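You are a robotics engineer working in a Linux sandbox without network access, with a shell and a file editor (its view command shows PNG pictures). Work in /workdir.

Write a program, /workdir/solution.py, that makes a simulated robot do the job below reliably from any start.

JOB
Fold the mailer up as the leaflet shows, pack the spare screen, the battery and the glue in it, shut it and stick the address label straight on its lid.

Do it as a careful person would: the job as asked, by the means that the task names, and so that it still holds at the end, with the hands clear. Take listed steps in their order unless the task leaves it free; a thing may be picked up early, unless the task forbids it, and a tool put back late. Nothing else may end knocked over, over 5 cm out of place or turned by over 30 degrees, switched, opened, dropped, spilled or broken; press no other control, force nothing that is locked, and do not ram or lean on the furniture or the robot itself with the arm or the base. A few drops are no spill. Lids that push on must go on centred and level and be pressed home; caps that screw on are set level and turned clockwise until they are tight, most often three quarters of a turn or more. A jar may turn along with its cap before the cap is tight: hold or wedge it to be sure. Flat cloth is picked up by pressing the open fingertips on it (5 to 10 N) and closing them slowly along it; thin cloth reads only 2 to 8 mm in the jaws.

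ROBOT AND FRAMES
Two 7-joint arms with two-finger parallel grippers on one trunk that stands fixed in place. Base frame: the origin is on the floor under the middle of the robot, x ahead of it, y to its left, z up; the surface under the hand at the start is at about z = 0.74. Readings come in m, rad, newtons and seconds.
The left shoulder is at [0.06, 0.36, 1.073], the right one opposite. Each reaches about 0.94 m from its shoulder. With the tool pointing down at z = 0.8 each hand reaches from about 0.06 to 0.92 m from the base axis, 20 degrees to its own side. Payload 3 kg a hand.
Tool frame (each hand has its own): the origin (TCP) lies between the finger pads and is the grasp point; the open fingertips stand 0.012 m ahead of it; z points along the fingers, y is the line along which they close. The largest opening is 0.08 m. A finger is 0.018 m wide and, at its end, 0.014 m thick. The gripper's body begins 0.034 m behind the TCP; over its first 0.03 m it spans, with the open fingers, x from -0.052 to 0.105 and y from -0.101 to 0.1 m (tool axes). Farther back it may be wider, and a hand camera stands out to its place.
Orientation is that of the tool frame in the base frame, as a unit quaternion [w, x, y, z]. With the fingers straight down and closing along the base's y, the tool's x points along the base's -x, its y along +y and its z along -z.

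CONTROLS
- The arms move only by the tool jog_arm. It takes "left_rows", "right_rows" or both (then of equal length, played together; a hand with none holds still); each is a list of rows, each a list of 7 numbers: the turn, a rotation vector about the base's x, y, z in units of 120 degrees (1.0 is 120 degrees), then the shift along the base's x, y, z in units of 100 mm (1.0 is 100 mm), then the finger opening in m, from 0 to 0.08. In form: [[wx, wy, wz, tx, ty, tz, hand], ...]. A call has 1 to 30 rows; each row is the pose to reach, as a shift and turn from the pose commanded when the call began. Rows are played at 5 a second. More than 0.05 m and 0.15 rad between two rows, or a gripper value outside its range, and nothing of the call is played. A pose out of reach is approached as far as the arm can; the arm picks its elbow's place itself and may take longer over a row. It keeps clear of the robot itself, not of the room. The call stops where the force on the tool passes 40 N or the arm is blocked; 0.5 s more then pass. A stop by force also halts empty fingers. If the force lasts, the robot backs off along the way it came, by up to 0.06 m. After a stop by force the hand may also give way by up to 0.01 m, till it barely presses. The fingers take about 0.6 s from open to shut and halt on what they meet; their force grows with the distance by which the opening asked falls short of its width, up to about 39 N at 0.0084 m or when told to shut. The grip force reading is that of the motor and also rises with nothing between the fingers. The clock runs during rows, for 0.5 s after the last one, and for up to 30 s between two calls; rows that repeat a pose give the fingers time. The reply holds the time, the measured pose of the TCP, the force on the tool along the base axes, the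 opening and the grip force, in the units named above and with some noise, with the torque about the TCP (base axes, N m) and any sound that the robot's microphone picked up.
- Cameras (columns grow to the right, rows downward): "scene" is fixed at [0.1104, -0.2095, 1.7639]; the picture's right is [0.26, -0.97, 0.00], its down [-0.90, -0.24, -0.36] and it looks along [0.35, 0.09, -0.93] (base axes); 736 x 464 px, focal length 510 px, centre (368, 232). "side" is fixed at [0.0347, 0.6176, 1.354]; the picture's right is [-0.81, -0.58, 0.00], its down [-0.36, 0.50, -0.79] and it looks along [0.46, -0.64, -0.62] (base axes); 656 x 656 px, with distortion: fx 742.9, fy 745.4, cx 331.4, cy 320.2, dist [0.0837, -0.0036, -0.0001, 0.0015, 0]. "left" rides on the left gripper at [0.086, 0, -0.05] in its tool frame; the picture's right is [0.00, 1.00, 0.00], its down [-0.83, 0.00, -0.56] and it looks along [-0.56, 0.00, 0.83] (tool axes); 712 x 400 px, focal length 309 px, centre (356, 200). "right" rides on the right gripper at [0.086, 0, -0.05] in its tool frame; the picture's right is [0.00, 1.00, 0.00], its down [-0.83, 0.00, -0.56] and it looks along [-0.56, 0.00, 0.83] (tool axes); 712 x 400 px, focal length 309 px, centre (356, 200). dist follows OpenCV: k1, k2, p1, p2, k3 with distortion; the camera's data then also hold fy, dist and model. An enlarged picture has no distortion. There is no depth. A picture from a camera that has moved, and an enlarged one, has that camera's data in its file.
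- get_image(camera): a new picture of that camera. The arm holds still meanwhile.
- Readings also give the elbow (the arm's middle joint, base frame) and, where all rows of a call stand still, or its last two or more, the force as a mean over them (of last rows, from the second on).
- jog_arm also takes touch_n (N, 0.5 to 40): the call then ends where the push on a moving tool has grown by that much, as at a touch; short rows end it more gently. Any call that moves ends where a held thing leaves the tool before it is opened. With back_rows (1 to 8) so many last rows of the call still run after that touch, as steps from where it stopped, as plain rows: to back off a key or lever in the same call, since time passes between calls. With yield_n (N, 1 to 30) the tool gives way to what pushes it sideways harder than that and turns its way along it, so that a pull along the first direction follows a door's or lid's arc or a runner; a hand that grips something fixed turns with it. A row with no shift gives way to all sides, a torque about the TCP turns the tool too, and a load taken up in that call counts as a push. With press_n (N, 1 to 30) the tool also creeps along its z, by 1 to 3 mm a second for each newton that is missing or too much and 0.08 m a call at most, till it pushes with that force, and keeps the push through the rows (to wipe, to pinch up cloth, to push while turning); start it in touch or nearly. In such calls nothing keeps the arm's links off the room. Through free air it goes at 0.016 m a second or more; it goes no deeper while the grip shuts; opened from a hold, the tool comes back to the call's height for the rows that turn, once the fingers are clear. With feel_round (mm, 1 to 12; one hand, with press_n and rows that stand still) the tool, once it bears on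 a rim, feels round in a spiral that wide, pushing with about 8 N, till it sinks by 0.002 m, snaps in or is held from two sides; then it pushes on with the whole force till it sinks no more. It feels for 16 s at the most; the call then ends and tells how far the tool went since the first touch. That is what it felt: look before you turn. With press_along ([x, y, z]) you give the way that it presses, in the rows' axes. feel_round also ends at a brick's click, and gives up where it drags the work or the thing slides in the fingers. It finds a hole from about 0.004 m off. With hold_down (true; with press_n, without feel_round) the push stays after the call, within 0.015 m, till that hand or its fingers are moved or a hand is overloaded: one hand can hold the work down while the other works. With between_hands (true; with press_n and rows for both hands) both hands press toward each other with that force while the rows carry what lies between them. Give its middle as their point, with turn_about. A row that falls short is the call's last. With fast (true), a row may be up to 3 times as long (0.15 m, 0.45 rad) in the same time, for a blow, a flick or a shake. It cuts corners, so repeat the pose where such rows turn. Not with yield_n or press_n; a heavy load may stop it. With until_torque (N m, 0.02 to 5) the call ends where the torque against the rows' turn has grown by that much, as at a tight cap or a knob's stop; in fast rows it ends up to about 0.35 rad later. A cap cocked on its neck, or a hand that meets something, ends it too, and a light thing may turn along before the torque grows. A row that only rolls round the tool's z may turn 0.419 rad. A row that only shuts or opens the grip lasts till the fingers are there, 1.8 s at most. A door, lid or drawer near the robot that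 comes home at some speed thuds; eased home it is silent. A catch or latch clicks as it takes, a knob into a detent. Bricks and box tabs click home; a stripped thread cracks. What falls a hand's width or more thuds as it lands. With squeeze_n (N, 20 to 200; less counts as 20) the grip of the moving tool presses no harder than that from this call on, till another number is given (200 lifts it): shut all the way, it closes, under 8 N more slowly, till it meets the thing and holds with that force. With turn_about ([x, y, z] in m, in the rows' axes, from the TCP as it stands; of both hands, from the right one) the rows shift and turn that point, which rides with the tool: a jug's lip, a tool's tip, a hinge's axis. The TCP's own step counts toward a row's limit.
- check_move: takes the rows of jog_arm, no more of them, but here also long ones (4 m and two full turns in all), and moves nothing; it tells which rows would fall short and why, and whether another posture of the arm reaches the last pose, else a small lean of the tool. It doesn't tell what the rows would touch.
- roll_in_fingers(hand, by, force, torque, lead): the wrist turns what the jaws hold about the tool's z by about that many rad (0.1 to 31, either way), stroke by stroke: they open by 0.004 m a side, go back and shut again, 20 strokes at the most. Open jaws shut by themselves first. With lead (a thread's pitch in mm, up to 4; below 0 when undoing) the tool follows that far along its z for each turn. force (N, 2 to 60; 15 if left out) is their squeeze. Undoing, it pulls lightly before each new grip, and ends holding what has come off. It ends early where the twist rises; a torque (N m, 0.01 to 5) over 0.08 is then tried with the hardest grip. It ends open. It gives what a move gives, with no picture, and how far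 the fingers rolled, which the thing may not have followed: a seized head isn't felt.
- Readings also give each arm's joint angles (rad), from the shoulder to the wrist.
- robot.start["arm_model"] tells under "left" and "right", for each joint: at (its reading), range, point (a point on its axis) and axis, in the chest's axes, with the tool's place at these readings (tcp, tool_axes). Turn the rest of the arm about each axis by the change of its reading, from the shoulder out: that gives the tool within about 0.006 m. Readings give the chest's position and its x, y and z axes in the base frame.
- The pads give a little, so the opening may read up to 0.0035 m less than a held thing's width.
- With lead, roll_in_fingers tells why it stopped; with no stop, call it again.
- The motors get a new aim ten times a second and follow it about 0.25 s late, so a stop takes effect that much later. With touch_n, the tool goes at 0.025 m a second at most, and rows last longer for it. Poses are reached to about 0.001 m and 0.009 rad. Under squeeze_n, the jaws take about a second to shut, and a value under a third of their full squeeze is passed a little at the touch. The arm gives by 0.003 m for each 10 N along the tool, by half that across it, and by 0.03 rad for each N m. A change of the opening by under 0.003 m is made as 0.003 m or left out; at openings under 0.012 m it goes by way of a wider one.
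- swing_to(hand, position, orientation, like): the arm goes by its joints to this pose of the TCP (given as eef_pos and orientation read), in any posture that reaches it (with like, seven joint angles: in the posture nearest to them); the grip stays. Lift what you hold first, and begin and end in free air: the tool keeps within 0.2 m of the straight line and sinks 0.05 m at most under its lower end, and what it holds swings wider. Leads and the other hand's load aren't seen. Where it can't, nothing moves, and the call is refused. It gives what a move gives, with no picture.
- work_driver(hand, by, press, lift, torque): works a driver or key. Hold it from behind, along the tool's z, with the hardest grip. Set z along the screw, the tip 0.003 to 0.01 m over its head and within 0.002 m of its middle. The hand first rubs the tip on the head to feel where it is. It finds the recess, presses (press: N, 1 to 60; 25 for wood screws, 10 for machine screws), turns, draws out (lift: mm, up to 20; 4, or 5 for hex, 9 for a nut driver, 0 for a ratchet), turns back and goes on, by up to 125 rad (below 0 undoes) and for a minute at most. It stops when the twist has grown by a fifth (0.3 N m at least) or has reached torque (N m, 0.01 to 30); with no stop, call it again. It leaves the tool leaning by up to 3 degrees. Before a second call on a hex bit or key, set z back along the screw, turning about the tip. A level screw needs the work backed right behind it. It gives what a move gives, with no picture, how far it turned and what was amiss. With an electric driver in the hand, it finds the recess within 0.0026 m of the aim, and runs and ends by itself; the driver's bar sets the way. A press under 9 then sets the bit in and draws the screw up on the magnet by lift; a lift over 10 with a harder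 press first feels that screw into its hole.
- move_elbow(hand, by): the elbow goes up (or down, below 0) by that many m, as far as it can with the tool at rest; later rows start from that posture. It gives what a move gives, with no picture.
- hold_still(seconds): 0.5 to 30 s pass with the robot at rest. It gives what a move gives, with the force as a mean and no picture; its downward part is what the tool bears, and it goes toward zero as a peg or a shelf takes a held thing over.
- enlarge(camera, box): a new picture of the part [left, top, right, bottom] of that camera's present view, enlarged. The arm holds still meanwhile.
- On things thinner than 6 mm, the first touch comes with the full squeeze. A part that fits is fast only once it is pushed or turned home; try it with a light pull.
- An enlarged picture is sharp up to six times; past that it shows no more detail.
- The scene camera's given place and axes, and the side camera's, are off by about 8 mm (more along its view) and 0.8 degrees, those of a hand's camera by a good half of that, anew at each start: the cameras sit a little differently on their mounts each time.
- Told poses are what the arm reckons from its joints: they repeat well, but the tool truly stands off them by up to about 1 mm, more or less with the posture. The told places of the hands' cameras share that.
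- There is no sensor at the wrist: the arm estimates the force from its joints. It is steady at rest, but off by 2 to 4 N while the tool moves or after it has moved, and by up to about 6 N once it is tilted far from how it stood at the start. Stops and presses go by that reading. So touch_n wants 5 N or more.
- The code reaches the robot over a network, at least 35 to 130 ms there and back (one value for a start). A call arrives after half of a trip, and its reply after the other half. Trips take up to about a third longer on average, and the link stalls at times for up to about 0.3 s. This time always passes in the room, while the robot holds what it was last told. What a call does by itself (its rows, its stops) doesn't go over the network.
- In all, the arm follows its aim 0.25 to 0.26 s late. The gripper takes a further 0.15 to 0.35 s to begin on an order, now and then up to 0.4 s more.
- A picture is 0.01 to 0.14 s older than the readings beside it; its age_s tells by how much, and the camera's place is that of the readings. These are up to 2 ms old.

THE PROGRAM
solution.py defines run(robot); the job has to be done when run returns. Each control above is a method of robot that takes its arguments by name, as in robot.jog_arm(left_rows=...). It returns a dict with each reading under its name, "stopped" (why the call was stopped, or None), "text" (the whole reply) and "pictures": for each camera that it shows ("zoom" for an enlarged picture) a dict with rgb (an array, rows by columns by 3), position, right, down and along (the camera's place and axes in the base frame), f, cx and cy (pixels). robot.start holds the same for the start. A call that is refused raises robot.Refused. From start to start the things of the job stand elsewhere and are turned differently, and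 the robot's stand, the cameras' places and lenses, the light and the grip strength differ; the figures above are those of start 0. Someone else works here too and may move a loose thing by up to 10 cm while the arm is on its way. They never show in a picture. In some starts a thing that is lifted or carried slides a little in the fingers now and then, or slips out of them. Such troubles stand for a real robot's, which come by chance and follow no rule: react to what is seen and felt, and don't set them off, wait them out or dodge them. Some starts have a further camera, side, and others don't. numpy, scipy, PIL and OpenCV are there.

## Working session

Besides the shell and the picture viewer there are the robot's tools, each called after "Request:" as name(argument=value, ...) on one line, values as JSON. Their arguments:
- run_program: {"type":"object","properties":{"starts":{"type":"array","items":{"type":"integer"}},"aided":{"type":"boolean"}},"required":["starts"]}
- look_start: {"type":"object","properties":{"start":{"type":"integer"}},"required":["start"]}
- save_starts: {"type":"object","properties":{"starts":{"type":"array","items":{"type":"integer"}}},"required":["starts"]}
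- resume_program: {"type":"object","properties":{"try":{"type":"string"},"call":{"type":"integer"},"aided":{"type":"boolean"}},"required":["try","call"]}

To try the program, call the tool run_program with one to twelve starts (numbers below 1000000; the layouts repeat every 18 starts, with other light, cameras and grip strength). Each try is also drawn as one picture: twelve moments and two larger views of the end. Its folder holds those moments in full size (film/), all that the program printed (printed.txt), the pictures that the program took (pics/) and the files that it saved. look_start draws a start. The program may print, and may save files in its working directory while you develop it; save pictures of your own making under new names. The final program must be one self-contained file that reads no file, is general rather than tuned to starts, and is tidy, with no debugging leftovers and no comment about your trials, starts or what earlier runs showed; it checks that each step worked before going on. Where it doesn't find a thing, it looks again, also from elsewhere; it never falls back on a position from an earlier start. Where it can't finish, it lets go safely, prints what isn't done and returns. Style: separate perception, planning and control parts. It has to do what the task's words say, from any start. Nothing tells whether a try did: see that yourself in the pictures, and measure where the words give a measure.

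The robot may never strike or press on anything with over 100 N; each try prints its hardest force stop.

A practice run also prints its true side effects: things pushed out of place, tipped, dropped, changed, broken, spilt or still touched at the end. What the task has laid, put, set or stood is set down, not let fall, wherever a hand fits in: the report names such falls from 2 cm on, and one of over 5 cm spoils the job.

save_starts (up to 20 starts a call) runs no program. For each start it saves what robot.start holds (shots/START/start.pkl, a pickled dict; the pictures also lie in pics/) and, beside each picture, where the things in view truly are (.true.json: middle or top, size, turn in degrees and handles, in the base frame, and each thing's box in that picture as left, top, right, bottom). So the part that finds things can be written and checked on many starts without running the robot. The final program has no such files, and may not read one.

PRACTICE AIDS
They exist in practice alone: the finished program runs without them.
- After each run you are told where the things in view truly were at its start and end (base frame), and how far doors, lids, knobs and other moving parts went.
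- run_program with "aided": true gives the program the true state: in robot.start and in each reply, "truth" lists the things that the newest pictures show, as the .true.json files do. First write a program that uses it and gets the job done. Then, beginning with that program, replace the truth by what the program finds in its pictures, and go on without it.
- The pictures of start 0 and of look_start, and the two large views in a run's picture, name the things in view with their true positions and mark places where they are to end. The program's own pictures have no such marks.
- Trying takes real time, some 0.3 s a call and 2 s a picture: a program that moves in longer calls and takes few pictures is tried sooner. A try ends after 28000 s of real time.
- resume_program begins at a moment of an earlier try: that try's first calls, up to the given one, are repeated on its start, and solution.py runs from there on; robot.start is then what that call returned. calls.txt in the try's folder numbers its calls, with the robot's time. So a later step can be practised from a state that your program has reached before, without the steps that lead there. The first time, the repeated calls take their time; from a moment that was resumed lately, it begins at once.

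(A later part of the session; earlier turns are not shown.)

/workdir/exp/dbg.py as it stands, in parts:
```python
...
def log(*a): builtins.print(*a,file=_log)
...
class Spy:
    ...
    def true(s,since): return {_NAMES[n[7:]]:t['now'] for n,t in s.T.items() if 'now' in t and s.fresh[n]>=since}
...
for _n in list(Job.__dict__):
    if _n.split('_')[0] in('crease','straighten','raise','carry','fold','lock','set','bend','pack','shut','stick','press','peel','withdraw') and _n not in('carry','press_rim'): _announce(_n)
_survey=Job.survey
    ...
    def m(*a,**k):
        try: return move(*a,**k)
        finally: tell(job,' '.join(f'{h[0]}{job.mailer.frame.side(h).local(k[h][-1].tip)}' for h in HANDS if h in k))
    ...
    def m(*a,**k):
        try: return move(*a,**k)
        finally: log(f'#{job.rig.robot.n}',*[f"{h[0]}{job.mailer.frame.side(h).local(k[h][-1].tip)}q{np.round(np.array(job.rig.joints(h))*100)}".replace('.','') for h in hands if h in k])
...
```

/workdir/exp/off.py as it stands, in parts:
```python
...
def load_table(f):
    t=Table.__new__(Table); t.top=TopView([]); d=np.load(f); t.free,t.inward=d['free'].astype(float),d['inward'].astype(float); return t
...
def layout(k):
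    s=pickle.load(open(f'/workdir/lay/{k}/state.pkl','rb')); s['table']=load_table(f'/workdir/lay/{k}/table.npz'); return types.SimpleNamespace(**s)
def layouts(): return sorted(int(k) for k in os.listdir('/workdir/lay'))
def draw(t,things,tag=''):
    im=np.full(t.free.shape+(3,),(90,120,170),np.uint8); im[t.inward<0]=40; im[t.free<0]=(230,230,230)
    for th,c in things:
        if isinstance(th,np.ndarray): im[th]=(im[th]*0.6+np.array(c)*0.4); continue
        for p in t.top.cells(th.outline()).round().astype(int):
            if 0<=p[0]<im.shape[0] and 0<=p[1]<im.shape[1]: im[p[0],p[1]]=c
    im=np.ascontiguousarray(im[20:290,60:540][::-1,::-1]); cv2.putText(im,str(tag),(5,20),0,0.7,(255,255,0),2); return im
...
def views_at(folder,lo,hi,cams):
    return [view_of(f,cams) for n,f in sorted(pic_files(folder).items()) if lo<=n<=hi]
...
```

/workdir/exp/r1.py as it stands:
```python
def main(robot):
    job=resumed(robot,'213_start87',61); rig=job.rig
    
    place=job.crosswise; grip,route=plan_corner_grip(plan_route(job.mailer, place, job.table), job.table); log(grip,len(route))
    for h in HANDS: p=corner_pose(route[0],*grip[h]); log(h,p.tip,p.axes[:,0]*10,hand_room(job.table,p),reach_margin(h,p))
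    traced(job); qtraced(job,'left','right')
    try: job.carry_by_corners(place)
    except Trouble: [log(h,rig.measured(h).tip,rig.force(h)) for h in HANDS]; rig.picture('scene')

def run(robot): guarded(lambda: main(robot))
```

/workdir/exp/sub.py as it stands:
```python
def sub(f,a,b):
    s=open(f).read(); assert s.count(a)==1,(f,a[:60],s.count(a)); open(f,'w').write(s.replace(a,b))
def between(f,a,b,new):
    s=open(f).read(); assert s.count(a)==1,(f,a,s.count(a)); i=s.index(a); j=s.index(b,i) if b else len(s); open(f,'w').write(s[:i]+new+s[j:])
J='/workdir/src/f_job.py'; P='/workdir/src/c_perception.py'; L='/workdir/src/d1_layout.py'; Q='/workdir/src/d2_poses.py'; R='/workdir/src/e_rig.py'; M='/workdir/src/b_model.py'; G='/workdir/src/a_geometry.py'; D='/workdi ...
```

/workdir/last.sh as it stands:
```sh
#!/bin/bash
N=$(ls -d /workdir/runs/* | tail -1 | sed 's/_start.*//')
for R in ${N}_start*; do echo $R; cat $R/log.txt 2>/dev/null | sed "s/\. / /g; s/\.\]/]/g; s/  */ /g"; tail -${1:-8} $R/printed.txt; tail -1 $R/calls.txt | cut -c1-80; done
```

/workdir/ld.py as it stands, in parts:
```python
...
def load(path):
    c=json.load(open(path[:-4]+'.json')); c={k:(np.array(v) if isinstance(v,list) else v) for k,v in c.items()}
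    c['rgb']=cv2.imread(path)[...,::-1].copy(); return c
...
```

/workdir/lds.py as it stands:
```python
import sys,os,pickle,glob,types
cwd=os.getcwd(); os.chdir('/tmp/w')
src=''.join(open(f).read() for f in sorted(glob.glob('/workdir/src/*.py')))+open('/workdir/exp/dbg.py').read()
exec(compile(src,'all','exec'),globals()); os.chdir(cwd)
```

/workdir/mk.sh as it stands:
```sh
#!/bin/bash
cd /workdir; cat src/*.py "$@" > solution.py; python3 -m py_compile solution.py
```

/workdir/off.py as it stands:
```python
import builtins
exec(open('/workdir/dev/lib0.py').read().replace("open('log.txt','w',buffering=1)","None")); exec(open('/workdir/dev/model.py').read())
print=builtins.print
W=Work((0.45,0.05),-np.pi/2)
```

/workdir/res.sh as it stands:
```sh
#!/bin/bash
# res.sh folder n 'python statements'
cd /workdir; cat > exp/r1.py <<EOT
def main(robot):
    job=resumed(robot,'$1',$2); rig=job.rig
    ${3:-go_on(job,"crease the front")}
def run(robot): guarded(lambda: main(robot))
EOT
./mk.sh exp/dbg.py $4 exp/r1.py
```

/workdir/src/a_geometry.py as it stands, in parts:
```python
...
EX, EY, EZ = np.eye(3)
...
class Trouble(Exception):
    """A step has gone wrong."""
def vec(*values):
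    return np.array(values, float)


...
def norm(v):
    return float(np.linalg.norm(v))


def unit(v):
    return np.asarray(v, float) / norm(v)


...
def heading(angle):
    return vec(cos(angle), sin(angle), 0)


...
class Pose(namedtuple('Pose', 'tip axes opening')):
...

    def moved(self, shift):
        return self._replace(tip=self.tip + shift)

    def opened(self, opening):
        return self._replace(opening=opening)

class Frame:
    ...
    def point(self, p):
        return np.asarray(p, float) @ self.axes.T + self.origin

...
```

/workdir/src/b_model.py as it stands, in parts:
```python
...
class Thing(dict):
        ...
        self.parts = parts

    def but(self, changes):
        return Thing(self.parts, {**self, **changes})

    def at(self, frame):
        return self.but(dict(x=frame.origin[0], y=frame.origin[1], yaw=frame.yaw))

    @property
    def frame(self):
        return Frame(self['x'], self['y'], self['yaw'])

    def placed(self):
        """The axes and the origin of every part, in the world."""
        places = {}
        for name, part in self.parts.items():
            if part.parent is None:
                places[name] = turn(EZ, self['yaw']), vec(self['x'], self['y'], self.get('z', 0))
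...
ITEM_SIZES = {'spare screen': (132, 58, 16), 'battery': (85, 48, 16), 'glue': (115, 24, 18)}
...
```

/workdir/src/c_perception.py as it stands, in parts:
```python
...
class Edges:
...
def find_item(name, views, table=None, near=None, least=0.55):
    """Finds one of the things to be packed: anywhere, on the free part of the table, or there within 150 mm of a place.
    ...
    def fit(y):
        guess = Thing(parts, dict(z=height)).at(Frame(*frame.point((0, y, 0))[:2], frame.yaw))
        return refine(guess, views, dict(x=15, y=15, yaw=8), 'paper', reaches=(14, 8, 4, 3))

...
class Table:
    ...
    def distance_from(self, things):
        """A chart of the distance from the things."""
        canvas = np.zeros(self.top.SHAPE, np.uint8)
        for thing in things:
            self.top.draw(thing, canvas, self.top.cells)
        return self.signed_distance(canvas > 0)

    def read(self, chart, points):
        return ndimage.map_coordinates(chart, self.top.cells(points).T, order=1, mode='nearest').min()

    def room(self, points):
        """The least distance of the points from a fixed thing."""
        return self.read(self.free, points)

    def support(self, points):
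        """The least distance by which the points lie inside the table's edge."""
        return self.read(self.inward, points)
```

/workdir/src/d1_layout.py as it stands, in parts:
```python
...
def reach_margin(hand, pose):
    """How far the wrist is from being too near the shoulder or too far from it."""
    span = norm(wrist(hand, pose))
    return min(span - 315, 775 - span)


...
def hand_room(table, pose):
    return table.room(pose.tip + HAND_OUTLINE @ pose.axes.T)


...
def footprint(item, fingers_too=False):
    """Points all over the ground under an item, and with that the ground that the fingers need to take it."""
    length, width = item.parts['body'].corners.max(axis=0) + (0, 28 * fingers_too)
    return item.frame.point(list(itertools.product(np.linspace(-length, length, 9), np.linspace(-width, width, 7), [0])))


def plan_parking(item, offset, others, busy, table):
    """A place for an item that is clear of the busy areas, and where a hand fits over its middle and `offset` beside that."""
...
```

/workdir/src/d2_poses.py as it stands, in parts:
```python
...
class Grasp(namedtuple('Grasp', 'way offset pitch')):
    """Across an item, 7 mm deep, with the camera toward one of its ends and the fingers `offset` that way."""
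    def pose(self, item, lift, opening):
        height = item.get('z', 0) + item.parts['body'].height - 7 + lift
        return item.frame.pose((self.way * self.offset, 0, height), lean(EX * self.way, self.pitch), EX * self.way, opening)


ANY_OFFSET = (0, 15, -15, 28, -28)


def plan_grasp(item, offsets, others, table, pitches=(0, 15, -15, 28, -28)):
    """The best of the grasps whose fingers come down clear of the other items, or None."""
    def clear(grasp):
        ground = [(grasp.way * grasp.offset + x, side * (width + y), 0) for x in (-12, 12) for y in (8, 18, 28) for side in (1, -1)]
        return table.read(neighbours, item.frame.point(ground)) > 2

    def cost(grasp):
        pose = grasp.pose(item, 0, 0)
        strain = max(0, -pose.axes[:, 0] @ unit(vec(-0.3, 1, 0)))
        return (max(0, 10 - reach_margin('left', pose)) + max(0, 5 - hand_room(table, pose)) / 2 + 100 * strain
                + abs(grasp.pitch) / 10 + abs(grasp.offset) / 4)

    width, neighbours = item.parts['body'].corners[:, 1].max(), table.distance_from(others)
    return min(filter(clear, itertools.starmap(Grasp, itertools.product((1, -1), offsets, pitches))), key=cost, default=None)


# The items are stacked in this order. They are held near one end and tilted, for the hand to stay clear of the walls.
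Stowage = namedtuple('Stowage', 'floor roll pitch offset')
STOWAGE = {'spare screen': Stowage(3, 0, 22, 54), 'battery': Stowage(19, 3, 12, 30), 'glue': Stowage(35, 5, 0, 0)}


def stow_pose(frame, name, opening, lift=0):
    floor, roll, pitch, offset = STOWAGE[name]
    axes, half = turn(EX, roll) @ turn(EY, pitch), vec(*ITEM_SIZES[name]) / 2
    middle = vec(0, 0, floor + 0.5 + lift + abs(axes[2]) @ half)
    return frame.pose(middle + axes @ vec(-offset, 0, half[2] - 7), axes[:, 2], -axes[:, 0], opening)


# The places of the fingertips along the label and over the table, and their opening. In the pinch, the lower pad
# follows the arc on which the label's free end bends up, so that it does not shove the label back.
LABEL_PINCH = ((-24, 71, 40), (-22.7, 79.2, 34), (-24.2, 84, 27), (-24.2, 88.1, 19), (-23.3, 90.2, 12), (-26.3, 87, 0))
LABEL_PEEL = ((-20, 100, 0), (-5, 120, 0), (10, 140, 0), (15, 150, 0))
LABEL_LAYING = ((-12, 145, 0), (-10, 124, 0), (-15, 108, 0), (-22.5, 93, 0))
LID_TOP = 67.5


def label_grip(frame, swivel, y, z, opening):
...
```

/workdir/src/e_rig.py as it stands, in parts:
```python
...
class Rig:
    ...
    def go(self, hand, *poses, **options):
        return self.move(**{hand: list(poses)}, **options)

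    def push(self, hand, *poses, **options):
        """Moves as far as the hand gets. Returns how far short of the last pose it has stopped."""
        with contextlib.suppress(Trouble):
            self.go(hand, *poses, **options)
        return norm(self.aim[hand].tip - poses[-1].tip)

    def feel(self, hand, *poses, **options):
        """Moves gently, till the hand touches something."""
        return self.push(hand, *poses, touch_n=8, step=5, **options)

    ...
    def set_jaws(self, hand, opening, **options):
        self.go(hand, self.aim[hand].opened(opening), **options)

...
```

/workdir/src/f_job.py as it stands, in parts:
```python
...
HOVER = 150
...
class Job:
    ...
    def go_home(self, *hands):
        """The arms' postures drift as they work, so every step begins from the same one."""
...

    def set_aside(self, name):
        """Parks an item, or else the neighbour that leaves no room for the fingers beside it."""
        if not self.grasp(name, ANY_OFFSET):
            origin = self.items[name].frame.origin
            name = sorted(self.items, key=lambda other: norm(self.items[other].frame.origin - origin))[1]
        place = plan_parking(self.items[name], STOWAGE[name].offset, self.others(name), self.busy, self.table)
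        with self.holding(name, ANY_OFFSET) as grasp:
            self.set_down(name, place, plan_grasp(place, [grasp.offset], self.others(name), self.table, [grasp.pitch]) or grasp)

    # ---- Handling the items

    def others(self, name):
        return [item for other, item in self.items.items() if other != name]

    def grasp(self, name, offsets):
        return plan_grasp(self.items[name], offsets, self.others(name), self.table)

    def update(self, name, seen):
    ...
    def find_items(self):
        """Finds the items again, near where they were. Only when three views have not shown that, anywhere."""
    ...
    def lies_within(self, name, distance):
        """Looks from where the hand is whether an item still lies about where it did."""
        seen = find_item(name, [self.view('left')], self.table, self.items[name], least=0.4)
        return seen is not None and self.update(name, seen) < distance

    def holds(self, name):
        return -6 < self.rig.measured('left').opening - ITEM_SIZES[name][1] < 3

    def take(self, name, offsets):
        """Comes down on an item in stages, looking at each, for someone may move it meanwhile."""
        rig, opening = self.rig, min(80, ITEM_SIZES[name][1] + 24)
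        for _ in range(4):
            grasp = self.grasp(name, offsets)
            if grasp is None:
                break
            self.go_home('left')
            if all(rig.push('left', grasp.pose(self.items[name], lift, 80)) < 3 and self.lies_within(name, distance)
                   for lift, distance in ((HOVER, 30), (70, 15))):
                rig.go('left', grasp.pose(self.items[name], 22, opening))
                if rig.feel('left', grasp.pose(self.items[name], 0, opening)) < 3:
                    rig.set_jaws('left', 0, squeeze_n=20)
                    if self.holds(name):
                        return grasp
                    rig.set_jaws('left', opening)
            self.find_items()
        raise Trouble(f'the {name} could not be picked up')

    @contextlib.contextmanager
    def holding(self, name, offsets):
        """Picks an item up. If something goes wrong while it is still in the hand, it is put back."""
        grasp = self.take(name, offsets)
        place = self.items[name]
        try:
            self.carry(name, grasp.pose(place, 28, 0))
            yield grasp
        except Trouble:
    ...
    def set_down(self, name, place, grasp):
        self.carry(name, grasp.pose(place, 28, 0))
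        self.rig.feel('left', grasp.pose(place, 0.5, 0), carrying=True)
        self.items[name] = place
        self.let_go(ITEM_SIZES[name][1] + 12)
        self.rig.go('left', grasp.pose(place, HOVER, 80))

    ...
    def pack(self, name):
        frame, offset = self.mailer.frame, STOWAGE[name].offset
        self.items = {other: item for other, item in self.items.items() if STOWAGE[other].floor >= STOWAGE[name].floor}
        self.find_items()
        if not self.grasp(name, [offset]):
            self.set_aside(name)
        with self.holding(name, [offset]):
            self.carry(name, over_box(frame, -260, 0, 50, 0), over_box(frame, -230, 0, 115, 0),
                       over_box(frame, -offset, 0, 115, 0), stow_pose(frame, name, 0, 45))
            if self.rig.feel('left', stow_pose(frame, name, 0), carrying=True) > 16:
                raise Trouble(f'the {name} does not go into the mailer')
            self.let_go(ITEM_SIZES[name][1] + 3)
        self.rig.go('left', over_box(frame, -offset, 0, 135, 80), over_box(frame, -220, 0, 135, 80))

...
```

View /tmp/m.png

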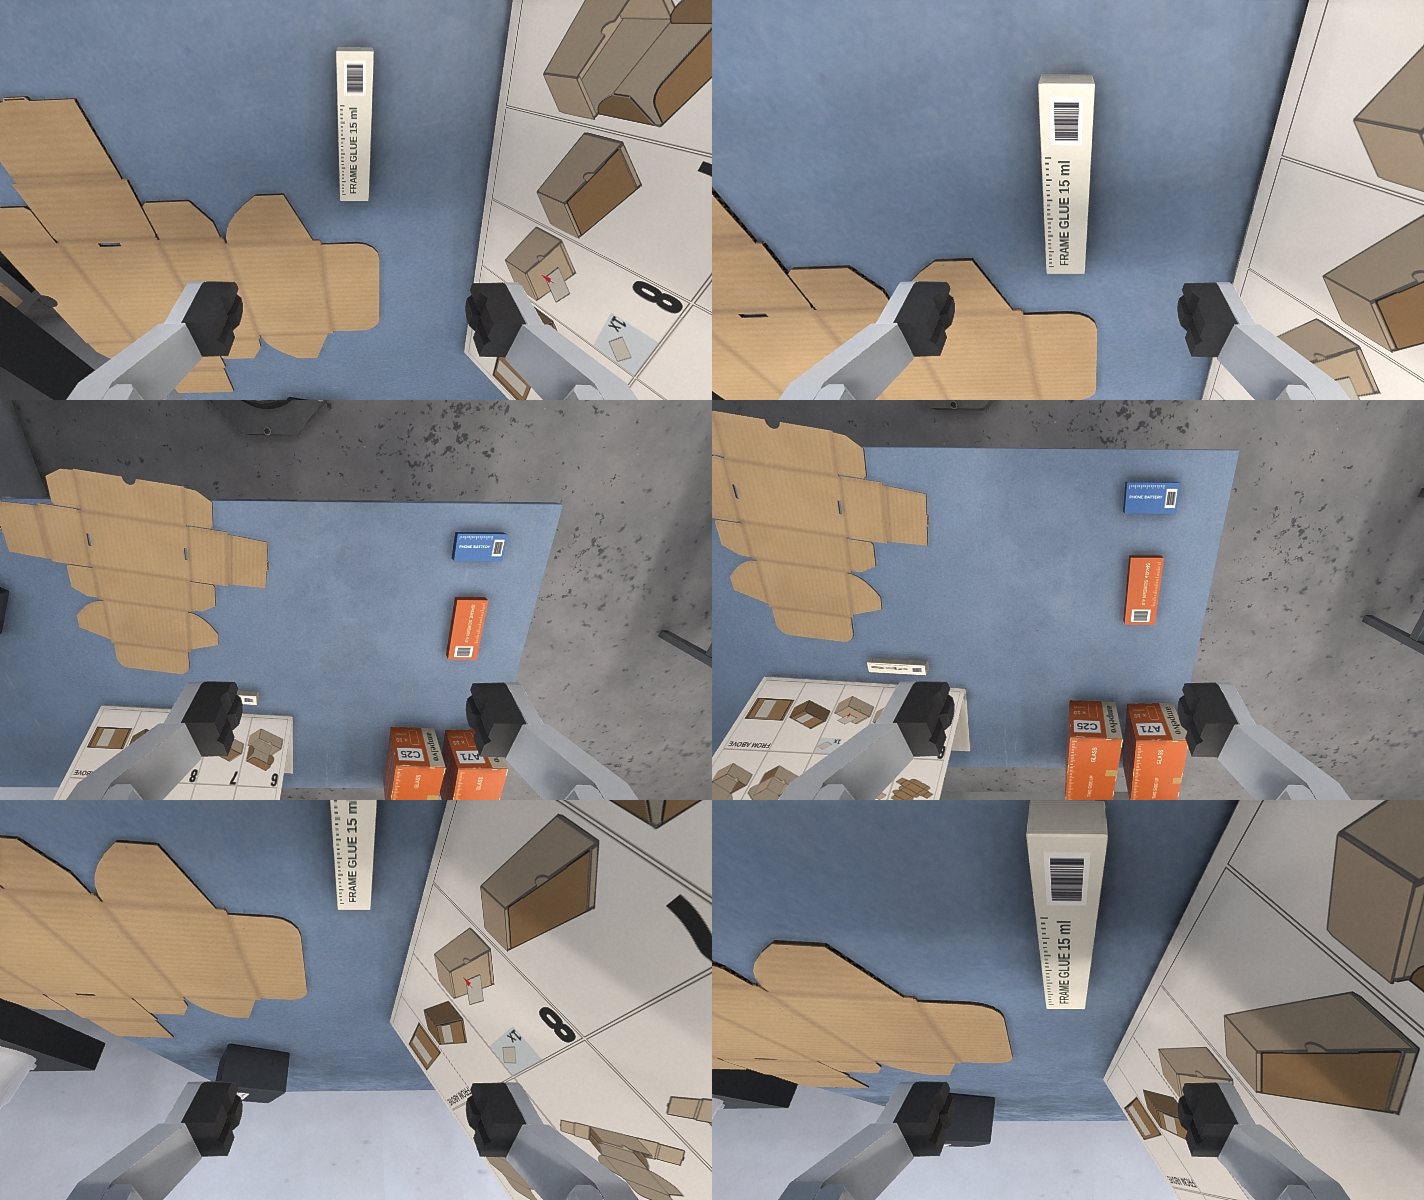

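```bash
cd /workdir; grep -H "located" runs/*/log.txt | awk '{for(i=1;i<=NF;i++) if($i=="moved" && $(i+1)>20) print}' | cut -c1-120 | tail -40; python3 - <<'E'
import json
d=json.load(open('/workdir/shots/16/pics/000_scene.true.json'))
for t in d['things']:
    if not t['name'].startswith('mailer'): print(t)
E
cat > /tmp/g.py <<'E'
exec(open('/workdir/exp/off.py').read())
for k in layouts():
    L=layout(k); t=L.table; out=[]
    for n,i in L.items.items():
        o=[v for j,v in L.items.items() if j!=n]
        for offs in (ANY_OFFSET,[STOWAGE[n].offset]):
            g=plan_grasp(i,offs,o,t); out.append(f"{n[:3]} "+(f"{hand_room(t,g.pose(i,0,0)):.0f}/p{g.pitch}" if g else 'none'))
    print(k,out)
E
python3 /tmp/g.py
```

```text
runs/148_start8/log.txt:located #55 glue moved 61 err [ 2.  1. -0.]
runs/161_start10/log.txt:located #11 battery moved 82 err [-8.  6.  0.]
runs/161_start10/log.txt:located #34 glue moved 22 err [3. 0. 2.]
runs/161_start10/log.txt:located #40 glue moved 30 err [ 4. -7. 11.]
runs/161_start10/log.txt:located #44 glue moved 32 err [ 1.  3. -0.]
runs/161_start10/log.txt:located #50 glue moved 23 err [3. 1. 1.]
runs/161_start3/log.txt:located #36 spare screen moved 79 err [ 3. -2. -0.]
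runs/168_start10/log.txt:located #11 battery moved 250 err [-0. -0. -0.]
runs/169_start33/log.txt:located #506 glue moved 267 err [ 1.  2. -0.]
runs/175_start39/log.txt:located #64 battery moved 93 err [ 7. -1.  0.]
runs/175_start52/log.txt:located #512 spare screen moved 90 err [5. 4. 3.]
runs/179_start54/log.txt:located #542 glue moved 268 err [ 0. -0.  0.]
runs/179_start58/log.txt:located #46 spare screen moved 72 err [ 4.  1. -0.]
runs/179_start61/log.txt:located #22 battery moved 62 err [ 2. -0. -0.]
runs/183_start63/log.txt:located #28 glue moved 118 err [-88.  79.  -0.]
runs/183_start63/log.txt:located #650 spare screen moved 21 err [-21.   1.   0.]
runs/183_start63/log.txt:located #655 spare screen moved 30 err [9. 5. 0.]
runs/183_start63/log.txt:located #704 spare screen moved 21 err [-21.   1.  -0.]
runs/183_start63/log.txt:located #709 spare screen moved 31 err [10.  4.  0.]
runs/183_start63/log.txt:located #720 spare screen moved 27 err [9. 4. 0.]
runs/183_start63/log.txt:located #731 spare screen moved 28 err [10.  4.  0.]
runs/183_start63/log.txt:located #754 spare screen moved 22 err [-21.   1.   0.]
runs/183_start63/log.txt:located #759 spare screen moved 30 err [9. 4. 0.]
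runs/183_start63/log.txt:located #765 spare screen moved 21 err [-21.   1.   0.]
runs/183_start63/log.txt:located #770 spare screen moved 31 err [10.  4.  0.]
runs/183_start63/log.txt:located #819 spare screen moved 21 err [-21.   1.   0.]
runs/183_start63/log.txt:located #824 spare screen moved 30 err [10.  4.  0.]
runs/183_start63/log.txt:located #835 spare screen moved 27 err [9. 4. 0.]
runs/183_start63/log.txt:located #846 spare screen moved 28 err [9. 4. 0.]
runs/183_start63/log.txt:located #852 spare screen moved 21 err [-21.   1.   0.]
runs/183_start63/log.txt:located #857 spare screen moved 29 err [8. 4. 0.]
runs/183_start66/log.txt:located #22 battery moved 97 err [-1.  3.  0.]
runs/183_start68/log.txt:located #49 glue moved 337 err [ 103. -321.  -77.]
runs/199_start75/log.txt:located #621 battery moved 34 err [ 0. -1.  0.]
runs/199_start76/log.txt:located #483 battery moved 90 err [3. 2. 0.]
runs/199_start81/log.txt:located #48 battery moved 124 err [ 1.  1. -0.]
runs/213_start82/log.txt:located #41 glue moved 57 err [1. 4. 0.]
runs/213_start83/log.txt:located #41 spare screen moved 97 err [ 0. -1. -1.]
runs/213_start88/log.txt:located #70 glue moved 67 err [1. 1. 0.]
runs/213_start89/log.txt:located #483 spare screen moved 91 err [ 2. -2. -0.]
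{'name': 'spare screen', 'centre': [0.584, 0.296, 0.748], 'size': [0.132, 0.058, 0.016], 'yaw': 4.0, 'tilt': 0, 'foot_top_z': [0.74, 0.756], 'box': [242, 114, 290, 158]}
{'name': 'battery', 'centre': [0.446, 0.33, 0.748], 'size': [0.085, 0.048, 0.016], 'yaw': 143.0, 'tilt': 0, 'foot_top_z': [0.74, 0.756], 'box': [187, 142, 234, 171]}
{'name': 'glue', 'centre': [0.721, 0.075, 0.749], 'size': [0.115, 0.024, 0.018], 'yaw': 79.0, 'tilt': 0, 'foot_top_z': [0.74, 0.758], 'box': [384, 132, 426, 186]}
{'name': 'address label', 'centre': [0.511, -0.395, 0.815], 'size': [0.06, 0.085, 0.0], 'yaw': -121.0, 'tilt': 0, 'foot_top_z': [0.814, 0.816]}
{'name': 'label feeder', 'centre': [0.545, -0.416, 0.777], 'size': [0.12, 0.118, 0.075], 'yaw': -121.0, 'tilt': 0, 'foot_top_z': [0.74, 0.815], 'box': [526, 371, 593, 454]}
0 ['spa 112/p0', 'spa 160/p0', 'bat 286/p0', 'bat 293/p0', 'glu 216/p0', 'glu 216/p0']
1 ['spa 99/p0', 'spa 96/p0', 'bat 303/p0', 'bat 280/p0', 'glu 76/p0', 'glu 76/p0']
2 ['spa 351/p0', 'spa 341/p0', 'bat 104/p0', 'bat 133/p0', 'glu 159/p0', 'glu 159/p0']
3 ['spa 293/p0', 'spa 245/p0', 'bat 94/p0', 'bat 105/p0', 'glu 205/p0', 'glu 205/p0']
4 ['spa 262/p0', 'spa 294/p0', 'bat 139/p0', 'bat 117/p0', 'glu 95/p0', 'glu 95/p0']
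5 ['spa 380/p0', 'spa 433/p0', 'bat 179/p0', 'bat 176/p0', 'glu 94/p0', 'glu 94/p0']
6 ['spa 193/p0', 'spa 140/p0', 'bat 173/p0', 'bat 201/p0', 'glu 39/p0', 'glu 39/p0']
7 ['spa 61/p0', 'spa 26/p0', 'bat 258/p0', 'bat 229/p0', 'glu 135/p0', 'glu 135/p0']
8 ['spa 346/p-15', 'spa 341/p-28', 'bat 205/p0', 'bat 176/p0', 'glu 128/p0', 'glu 128/p0']
9 ['spa 137/p0', 'spa 183/p0', 'bat 266/p0', 'bat 285/p0', 'glu 66/p0', 'glu 66/p0']
10 ['spa 301/p0', 'spa 356/p-15', 'bat 258/p0', 'bat 286/p0', 'glu 26/p0', 'glu 26/p0']
11 ['spa 285/p0', 'spa 234/p0', 'bat 36/p0', 'bat 14/p0', 'glu 118/p0', 'glu 118/p0']
12 ['spa 249/p0', 'spa 300/p0', 'bat 298/p0', 'bat 325/p0', 'glu 81/p0', 'glu 81/p0']
13 ['spa 306/p0', 'spa 353/p0', 'bat 108/p0', 'bat 90/p0', 'glu 38/p0', 'glu 38/p0']
14 ['spa 140/p0', 'spa 188/p0', 'bat 287/p0', 'bat 315/p0', 'glu 4/p15', 'glu -4/p28']
15 ['spa 288/p0', 'spa 337/p0', 'bat 40/p0', 'bat 70/p0', 'glu 134/p0', 'glu 134/p0']
16 ['spa 225/p0', 'spa 272/p0', 'bat 349/p0', 'bat 373/p0', 'glu 5/p0', 'glu 5/p0']
17 ['spa 259/p0', 'spa 172/p28', 'bat 348/p0', 'bat 350/p0', 'glu 94/p0', 'glu 94/p0']
```

```bash
cd /workdir; cp -r src /tmp/src_before_drag; python3 - <<'E'
exec(open('/workdir/exp/sub.py').read())
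sub(M,'''    @property
    def frame(self):''','''    def moved(self, shift):
        return self.but(dict(x=self['x'] + shift[0], y=self['y'] + shift[1]))

    @property
    def frame(self):''')
between(Q,'ANY_OFFSET = ','# The items are stacked','''ANY_OFFSET = (0, 15, -15, 28, -28)


def awkwardness(pose, table):
    """How far the left hand lacks reach, room or roll for a pose."""
    return (max(0, 10 - reach_margin('left', pose)) + max(0, 5 - hand_room(table, pose)) / 2
            + 100 * max(0, -pose.axes[:, 0] @ unit(vec(-0.3, 1, 0))))


def plan_grasp(item, offsets, others, table, pitches=(0, 15, -15, 28, -28)):
    """The best of the grasps whose fingers come down clear of the other items, or None."""
    def clear(grasp):
        ground = [(grasp.way * grasp.offset + x, side * (width + y), 0) for x in (-12, 12) for y in (8, 18, 28) for side in (1, -1)]
        return table.read(neighbours, item.frame.point(ground)) > 2

    def cost(grasp):
        return awkwardness(grasp.pose(item, 0, 0), table) + abs(grasp.pitch) / 10 + abs(grasp.offset) / 4

    width, neighbours = item.parts['body'].corners[:, 1].max(), table.distance_from(others)
    return min(filter(clear, itertools.starmap(Grasp, itertools.product((1, -1), offsets, pitches))), key=cost, default=None)


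def plan_drag(item, offset, others, mailer, table):
    """A pose with the fingertips on an item's top, and a short free way to where a hand has room to take the item."""
    neighbours, crowd = table.distance_from(others), table.distance_from([*others, mailer])

    def cost(shift):
        swept = np.vstack([footprint(item) + shift * part for part in (0.4, 0.7, 1)])
        grasp = min((Grasp(way, offset, 0).pose(item.moved(shift), 0, 0) for way in (1, -1)), key=partial(awkwardness, table=table))
        margins = (3 * table.read(crowd, swept) - 15, 3 * table.room(swept), 3 * table.support(swept), hand_room(table, grasp) - 20,
                   table.read(neighbours, footprint(item.moved(shift), True)) - 10)
        return norm(shift) - 10 * np.minimum(margins, 0).sum()

    presses = [item.frame.pose((0, 0, item.parts['body'].height - 3), EZ, heading(angle), 0) for angle in range(0, 360, 15)]
    return (min(presses, key=lambda pose: awkwardness(pose, table) - min(hand_room(table, pose), 50) / 10),
            min((heading(angle) * length for angle in range(0, 360, 15) for length in range(20, 121, 20)), key=cost))


''')
between(J,'    def set_aside(','    # ---- Handling the items','''    def set_aside(self, name):
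        place = plan_parking(self.items[name], STOWAGE[name].offset, self.others(name), self.busy, self.table)
        with self.holding(name, ANY_OFFSET) as grasp:
            self.set_down(name, place, plan_grasp(place, [grasp.offset], self.others(name), self.table, [grasp.pitch]) or grasp)

''')
between(J,'    def take(self','    @contextlib.contextmanager','''    def drag_clear(self, name, offset):
        press, shift = plan_drag(self.items[name], offset, self.others(name), self.mailer, self.table)
        self.rig.go('left', press.moved(HOVER * EZ))
        if self.rig.feel('left', press.moved(8 * EZ)) < 3:
            self.rig.go('left', press, step=3)
            self.rig.go('left', press.moved(shift), press.moved(shift + 10 * EZ), step=6)
            self.items[name] = self.items[name].moved(shift)

    def close_on(self, name, grasp):
        """Comes down on an item in stages, looking at each, for someone may move it meanwhile. Returns whether it is held."""
        rig, opening = self.rig, min(80, ITEM_SIZES[name][1] + 24)
        for lift, distance in ((HOVER, 30), (70, 15)):
            if rig.push('left', grasp.pose(self.items[name], lift, 80)) > 3 or not self.lies_within(name, distance):
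                return False
        if rig.feel('left', *[grasp.pose(self.items[name], lift, opening) for lift in (22, 0)]) > 3:
            return False
        rig.set_jaws('left', 0, squeeze_n=20)
        if not self.holds(name):
            rig.set_jaws('left', opening)
            return False
        return True

    def take(self, name, offsets):
        """Takes hold of an item, after drawing it out from where the hand does not fit. Returns the grasp."""
        for least_room in (-10, -10, -10, 10, 10, -10):
            grasp = self.grasp(name, offsets)
            self.go_home('left')
            if grasp is None or hand_room(self.table, grasp.pose(self.items[name], 0, 0)) < least_room:
                self.drag_clear(name, offsets[0])
            elif self.close_on(name, grasp):
                return grasp
            self.find_items()
        raise Trouble(f'the {name} could not be picked up')

''')
sub(J,'''        if not self.grasp(name, [offset]):
            self.set_aside(name)
''','')
sub(D,"'peel','withdraw')","'peel','withdraw','drag')")
E
cat > /tmp/g2.py <<'E'
exec(open('/workdir/exp/off.py').read())
import time
F='/workdir/runs/213_start88'
st=pickle.load(open(F+'/state7.pkl','rb')); t=load_table(F+'/table.npz'); m=st['mailer']
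cams=st['cameras']; v=views_at(F,68,70,cams); i=find_item('glue',v,t,st['items']['glue']); print(i)
g=plan_grasp(i,ANY_OFFSET,[],t); print(g,hand_room(t,g.pose(i,0,0)))
t0=time.time(); p,s=plan_drag(i,0,[],m,t); print(p,s,hand_room(t,p),time.time()-t0)
j=i.moved(s); g=plan_grasp(j,ANY_OFFSET,[],t); print(g,hand_room(t,g.pose(j,0,0)))
im=draw(t,[(m,(255,200,100)),(i,(255,0,0)),(j,(0,255,0))]); Image.fromarray(cv2.resize(im,None,fx=2,fy=2,interpolation=cv2.INTER_NEAREST)).save('/tmp/m.png')
E
python3 /tmp/g2.py
```

```text
{'x': np.float64(775.1738840990467), 'y': np.float64(36.79325132838051), 'yaw': np.float64(86.29259629521253)}
Grasp(way=1, offset=0, pitch=28) -54.25163924780152
Pose(tip=array([775.,  37.,  15.]), axes=array([[-1.,  0.,  0.],
       [ 0.,  1.,  0.],
       [ 0.,  0., -1.]]), opening=0) [-77.  21.   0.] -6.759358906464366 0.12455630302429199
Grasp(way=1, offset=0, pitch=0) 26.479635709931472
```

View /tmp/m.png

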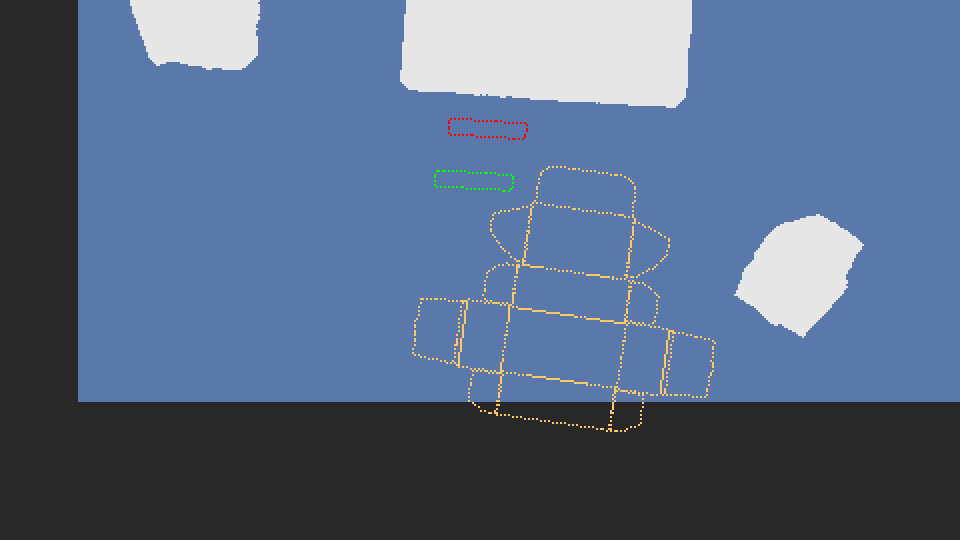

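```bash
cd /workdir; ./res.sh 213_start88 7 "rig.robot.n=70; job.find_items(); traced(job); job.make_room(); log(rig.robot.T['glue'])"
```

```text
(no output)
```

Request:
resume_program(try="213_start88", call=70, aided=true)

```text
start 88: the program ran to its end; ended at 197 s after 43 calls; force stops 0; side effects: none; picture: runs/215_start88/film.png
truly, at the start (base frame, m): mailer middle [0.447, -0.078, 0.741], turned -98.0 degrees; spare screen middle [0.583, 0.297, 0.748], turned 4.0 degrees; mailer inside top [0.451, -0.078, 0.743], turned -98.0 degrees; battery middle [0.446, 0.33, 0.748], turned 143.0 degrees; glue middle [0.721, 0.075, 0.749], turned 79.0 degrees; address label middle [0.511, -0.395, 0.815], turned -121.0 degrees; mailer right outer wall middle [0.43, -0.197, 0.741], turned to -0.0 degrees (shut 90.0, open 0.0); mailer right wall top middle [0.424, -0.233, 0.741], turned to -0.0 degrees (shut 90.0, open 0.0); mailer right back ear middle [0.511, -0.194, 0.741], turned to 0.0 degrees (shut 90.0, open 0.0); mailer right inner wall middle [0.419, -0.267, 0.741], turned to -0.0 degrees (shut 90.0, open 0.0); mailer right front ear middle [0.353, -0.171, 0.741], turned to -0.0 degrees (shut 90.0, open 0.0); mailer right lid wing middle [0.592, -0.201, 0.741], turned to 0.0 degrees (shut 90.0, open 0.0); mailer back wall middle [0.528, -0.089, 0.741], turned to -0.0 degrees (shut 90.0, open 0.0); label feeder middle [0.545, -0.416, 0.777], turned -121.0 degrees; mailer front wall middle [0.367, -0.066, 0.741], turned to -0.0 degrees (shut 90.0, open 0.0); mailer lid middle [0.607, -0.101, 0.741], turned to -0.0 degrees (shut 90.0, open 0.0)
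truly, at the end (base frame, m): mailer middle [0.447, -0.078, 0.741], turned -98.0 degrees; spare screen middle [0.604, 0.521, 0.748], turned 0.0 degrees; mailer inside top [0.451, -0.078, 0.743], turned -98.0 degrees; battery middle [0.44, 0.517, 0.748], turned 90.0 degrees; glue middle [0.78, 0.278, 0.749], turned 90.0 degrees; address label middle [0.511, -0.395, 0.815], turned -121.0 degrees; mailer right inner wall middle [0.419, -0.267, 0.741], turned to -0.0 degrees (shut 90.0, open 0.0); mailer right wall top middle [0.424, -0.233, 0.741], turned to -0.0 degrees (shut 90.0, open 0.0); mailer right outer wall middle [0.43, -0.197, 0.741], turned to -0.0 degrees (shut 90.0, open 0.0); label feeder middle [0.545, -0.416, 0.777], turned -121.0 degrees; mailer right back ear middle [0.511, -0.194, 0.741], turned to 0.0 degrees (shut 90.0, open 0.0); mailer right front ear middle [0.353, -0.171, 0.741], turned to -0.0 degrees (shut 90.0, open 0.0); mailer right lid wing middle [0.592, -0.201, 0.741], turned to 0.0 degrees (shut 90.0, open 0.0); mailer back wall middle [0.528, -0.089, 0.741], turned to -0.0 degrees (shut 90.0, open 0.0); mailer front wall middle [0.367, -0.066, 0.741], turned to -0.0 degrees (shut 90.0, open 0.0); mailer lid middle [0.607, -0.101, 0.741], turned to -0.0 degrees (shut 90.0, open 0.0)
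truly, parts that move: mailer right outer wall turns from 90 (shut) to 0 (open) degrees: -0 at the start, -0 to -0 on the way, -0 at the end; mailer right wall top turns from 90 (shut) to 0 (open) degrees: -0 at the start, -0 to -0 on the way, -0 at the end; mailer right back ear turns from 90 (shut) to 0 (open) degrees: 0 at the start, 0 to 0 on the way, 0 at the end; mailer right inner wall turns from 90 (shut) to 0 (open) degrees: -0 at the start, -0 to -0 on the way, -0 at the end; mailer right front ear turns from 90 (shut) to 0 (open) degrees: -0 at the start, -0 to -0 on the way, -0 at the end; mailer right lid wing turns from 90 (shut) to 0 (open) degrees: 0 at the start, 0 to 0 on the way, 0 at the end; mailer back wall turns from 90 (shut) to 0 (open) degrees: -0 at the start, -0 to -0 on the way, -0 at the end; mailer front wall turns from 90 (shut) to 0 (open) degrees: -0 at the start, -0 to -0 on the way, -0 at the end
```

```bash
cd /workdir; ./last.sh | cut -c1-250
```

```text
/workdir/runs/215_start88
located #77 glue moved 68 err [1 1 0]
located #79 battery moved 187 err [-2 1 0]
located #79 spare screen moved 225 err [2 1 0]
#79 set_aside glue
#80 l[ 295 -171 450] box[1 0 1]y0t0 
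#81 drag_clear glue 0
#82 l[160 308 165] box[1 0 1]y0t0 
#83 l[160 308 23] box[1 0 1]y0t0 
#84 l[160 308 15] box[1 0 1]y0t0 
#85 l[169 229 25] box[1 0 1]y0t0 
#86 l[169 229 280] r[191 31 330] box[1 0 1]y0t0 
#89 l[ 363 -121 450] box[1 0 1]y0t0 
#91 l[454 -53 450] box[1 0 1]y0t0 
#93 l[454 -53 450] box[1 0 1]y0t0 
#95 l[170 234 161] box[1 0 1]y0t0 
#97 l[170 233 81] box[1 0 1]y0t0 
#99 l[172 233 11] box[1 0 1]y0t0 
#100 l[172 233 11] box[1 0 1]y0t0 
#101 l[172 233 39] box[1 0 1]y0t0 
#101 set_down glue
#102 l[401 278 39] box[1 0 1]y0t0 
#103 l[401 278 12] box[1 0 1]y0t0 
#104 l[401 278 12] box[1 0 1]y0t0 
#106 l[401 278 42] box[1 0 1]y0t0 
#107 l[401 278 161] box[1 0 1]y0t0 
#108 l[401 278 280] r[191 31 330] box[1 0 1]y0t0 
#111 l[ 363 -121 450] box[1 0 1]y0t0 
{'name': 'glue', 'centre': [0.78, 0.278, 0.749], 'size': [0.115, 0.024, 0.018], 'yaw': 90.0, 'tilt': 0, 'foot_top_z': [0.74, 0.758]}
113 197.2 s get_image
```

```bash
cd /workdir; cat > exp/t_drag.py <<'E'
def shove(job,name,x,y):
    rig=job.rig; i=job.items[name]; p=i.frame.pose((0,0,i.parts['body'].height-3),EZ,i.frame.axes.T@EY,0); s=vec(x-i['x'],y-i['y'],0)
    job.go_home('left'); rig.go('left',p.moved(150*EZ),p.moved(8*EZ)); rig.go('left',p,step=3); rig.go('left',p.moved(s),p.moved(s+10*EZ),step=6); job.items[name]=i.moved(s); job.find_items(); show(job)
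def show(job): log({n:(round(i['x']),round(i['y']),round(i['yaw'])) for n,i in job.items.items()})
def tdrag(job):
    job.find_items()
    with job.holding('glue',ANY_OFFSET) as g:
        place=job.items['glue'].but(dict(x=604,y=420,yaw=0)); job.set_down('glue',place,plan_grasp(place,[g.offset],[],job.table,[g.pitch]))
    job.find_items(); shove(job,'glue',604,478)
    for name in ('spare screen',):
        with job.holding(name,[STOWAGE[name].offset]) as g:
            show(job); place=job.items[name].but(dict(x=604,y=330,yaw=0)); job.set_down(name,place,plan_grasp(place,[g.offset],[],job.table,[g.pitch]))
    job.find_items(); show(job)
    shove(job,'battery',440,440); shove(job,'battery',590,388)
    for name in ('battery','glue'):
        with job.holding(name,[STOWAGE[name].offset]) as g:
            show(job); place=job.items[name].but(dict(x=440,y=520 if name=='glue' else 380,yaw=0)); job.set_down(name,place,plan_grasp(place,[g.offset],[],job.table,[g.pitch]))
        job.find_items(); show(job)
E
./res.sh 213_start88 7 "rig.robot.n=70; tdrag(job)" exp/t_drag.py
```

```text
(no output)
```

Request:
resume_program(try="213_start88", call=70, aided=true)

```text
start 88: the program ran to its end; ended at 236 s after 59 calls; force stops 1, the hardest at 40 N; side effects: order screen is still touched; picture: runs/216_start88/film.png
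truly, at the start (base frame, m): mailer middle [0.447, -0.078, 0.741], turned -98.0 degrees; spare screen middle [0.583, 0.297, 0.748], turned 4.0 degrees; mailer inside top [0.451, -0.078, 0.743], turned -98.0 degrees; battery middle [0.446, 0.33, 0.748], turned 143.0 degrees; glue middle [0.721, 0.075, 0.749], turned 79.0 degrees; address label middle [0.511, -0.395, 0.815], turned -121.0 degrees; mailer right outer wall middle [0.43, -0.197, 0.741], turned to -0.0 degrees (shut 90.0, open 0.0); mailer right wall top middle [0.424, -0.233, 0.741], turned to -0.0 degrees (shut 90.0, open 0.0); mailer right back ear middle [0.511, -0.194, 0.741], turned to 0.0 degrees (shut 90.0, open 0.0); mailer right inner wall middle [0.419, -0.267, 0.741], turned to -0.0 degrees (shut 90.0, open 0.0); mailer right front ear middle [0.353, -0.171, 0.741], turned to -0.0 degrees (shut 90.0, open 0.0); mailer right lid wing middle [0.592, -0.201, 0.741], turned to 0.0 degrees (shut 90.0, open 0.0); mailer back wall middle [0.528, -0.089, 0.741], turned to -0.0 degrees (shut 90.0, open 0.0); label feeder middle [0.545, -0.416, 0.777], turned -121.0 degrees; mailer front wall middle [0.367, -0.066, 0.741], turned to -0.0 degrees (shut 90.0, open 0.0); mailer lid middle [0.607, -0.101, 0.741], turned to -0.0 degrees (shut 90.0, open 0.0)
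truly, at the end (base frame, m): mailer middle [0.447, -0.078, 0.741], turned -98.0 degrees; spare screen middle [0.605, 0.524, 0.748], turned -1.0 degrees; mailer inside top [0.451, -0.078, 0.743], turned -98.0 degrees; battery middle [0.44, 0.517, 0.748], turned 90.0 degrees; glue middle [0.604, 0.474, 0.749], turned -178.0 degrees; address label middle [0.511, -0.395, 0.815], turned -121.0 degrees; mailer right inner wall middle [0.419, -0.267, 0.741], turned to -0.0 degrees (shut 90.0, open 0.0); mailer right wall top middle [0.424, -0.233, 0.741], turned to -0.0 degrees (shut 90.0, open 0.0); mailer right outer wall middle [0.43, -0.197, 0.741], turned to -0.0 degrees (shut 90.0, open 0.0); label feeder middle [0.545, -0.416, 0.777], turned -121.0 degrees; mailer right back ear middle [0.511, -0.194, 0.741], turned to 0.0 degrees (shut 90.0, open 0.0); mailer right front ear middle [0.353, -0.171, 0.741], turned to -0.0 degrees (shut 90.0, open 0.0); sealed ampelvo carton middle [0.973, 0.57, 0.791], turned -88.0 degrees; mailer right lid wing middle [0.592, -0.201, 0.741], turned to 0.0 degrees (shut 90.0, open 0.0); sealed ampelvo carton middle [0.967, 0.435, 0.791], turned -92.0 degrees; mailer back wall middle [0.528, -0.089, 0.741], turned to -0.0 degrees (shut 90.0, open 0.0)
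truly, parts that move: mailer right outer wall turns from 90 (shut) to 0 (open) degrees: -0 at the start, -0 to -0 on the way, -0 at the end; mailer right wall top turns from 90 (shut) to 0 (open) degrees: -0 at the start, -0 to -0 on the way, -0 at the end; mailer right back ear turns from 90 (shut) to 0 (open) degrees: 0 at the start, 0 to 0 on the way, 0 at the end; mailer right inner wall turns from 90 (shut) to 0 (open) degrees: -0 at the start, -0 to -0 on the way, -0 at the end; mailer right front ear turns from 90 (shut) to 0 (open) degrees: -0 at the start, -0 to -0 on the way, -0 at the end; mailer right lid wing turns from 90 (shut) to 0 (open) degrees: 0 at the start, 0 to 0 on the way, 0 at the end; mailer back wall turns from 90 (shut) to 0 (open) degrees: -0 at the start, -0 to -0 on the way, -0 at the end; mailer front wall turns from 90 (shut) to 0 (open) degrees: -0 at the start, -0 to -0 on the way, -0 at the end
```

```bash
cd /workdir; ./last.sh | cut -c1-250
```

```text
/workdir/runs/216_start88
located #77 glue moved 69 err [1 1 0]
located #79 battery moved 187 err [-2 1 0]
located #79 spare screen moved 225 err [2 1 0]
#81 drag_clear glue 0
#101 set_down glue
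{'spare screen': (602, 521, 0), 'battery': (437, 518, 90), 'glue': (603, 480, 2)}
#124 drag_clear spare screen 54
 #128 STOP stopped in row 3 (left hand): the force on the tool passed its limit at 40 N (the readings are from after the stop); the commanded
TROUBLE a move was cut short: stopped in row 3 (left hand): the force on the tool passed its limit at 40 N
129 235.7 s jog_arm
```

```bash
cd /workdir; ls runs/216_start88/film; tail -8 runs/216_start88/calls.txt
```

```text
00_112s.png
01_121s.png
02_129s.png
03_146s.png
04_155s.png
05_165s.png
06_176s.png
07_187s.png
08_197s.png
09_222s.png
10_234s.png
11_236s.png
122 218.7 s jog_arm
123 218.8 s get_image
124 221.7 s jog_arm
125 224.3 s swing_to
126 227.2 s jog_arm
127 233.5 s jog_arm
128 234.7 s jog_arm
129 235.7 s jog_arm
```

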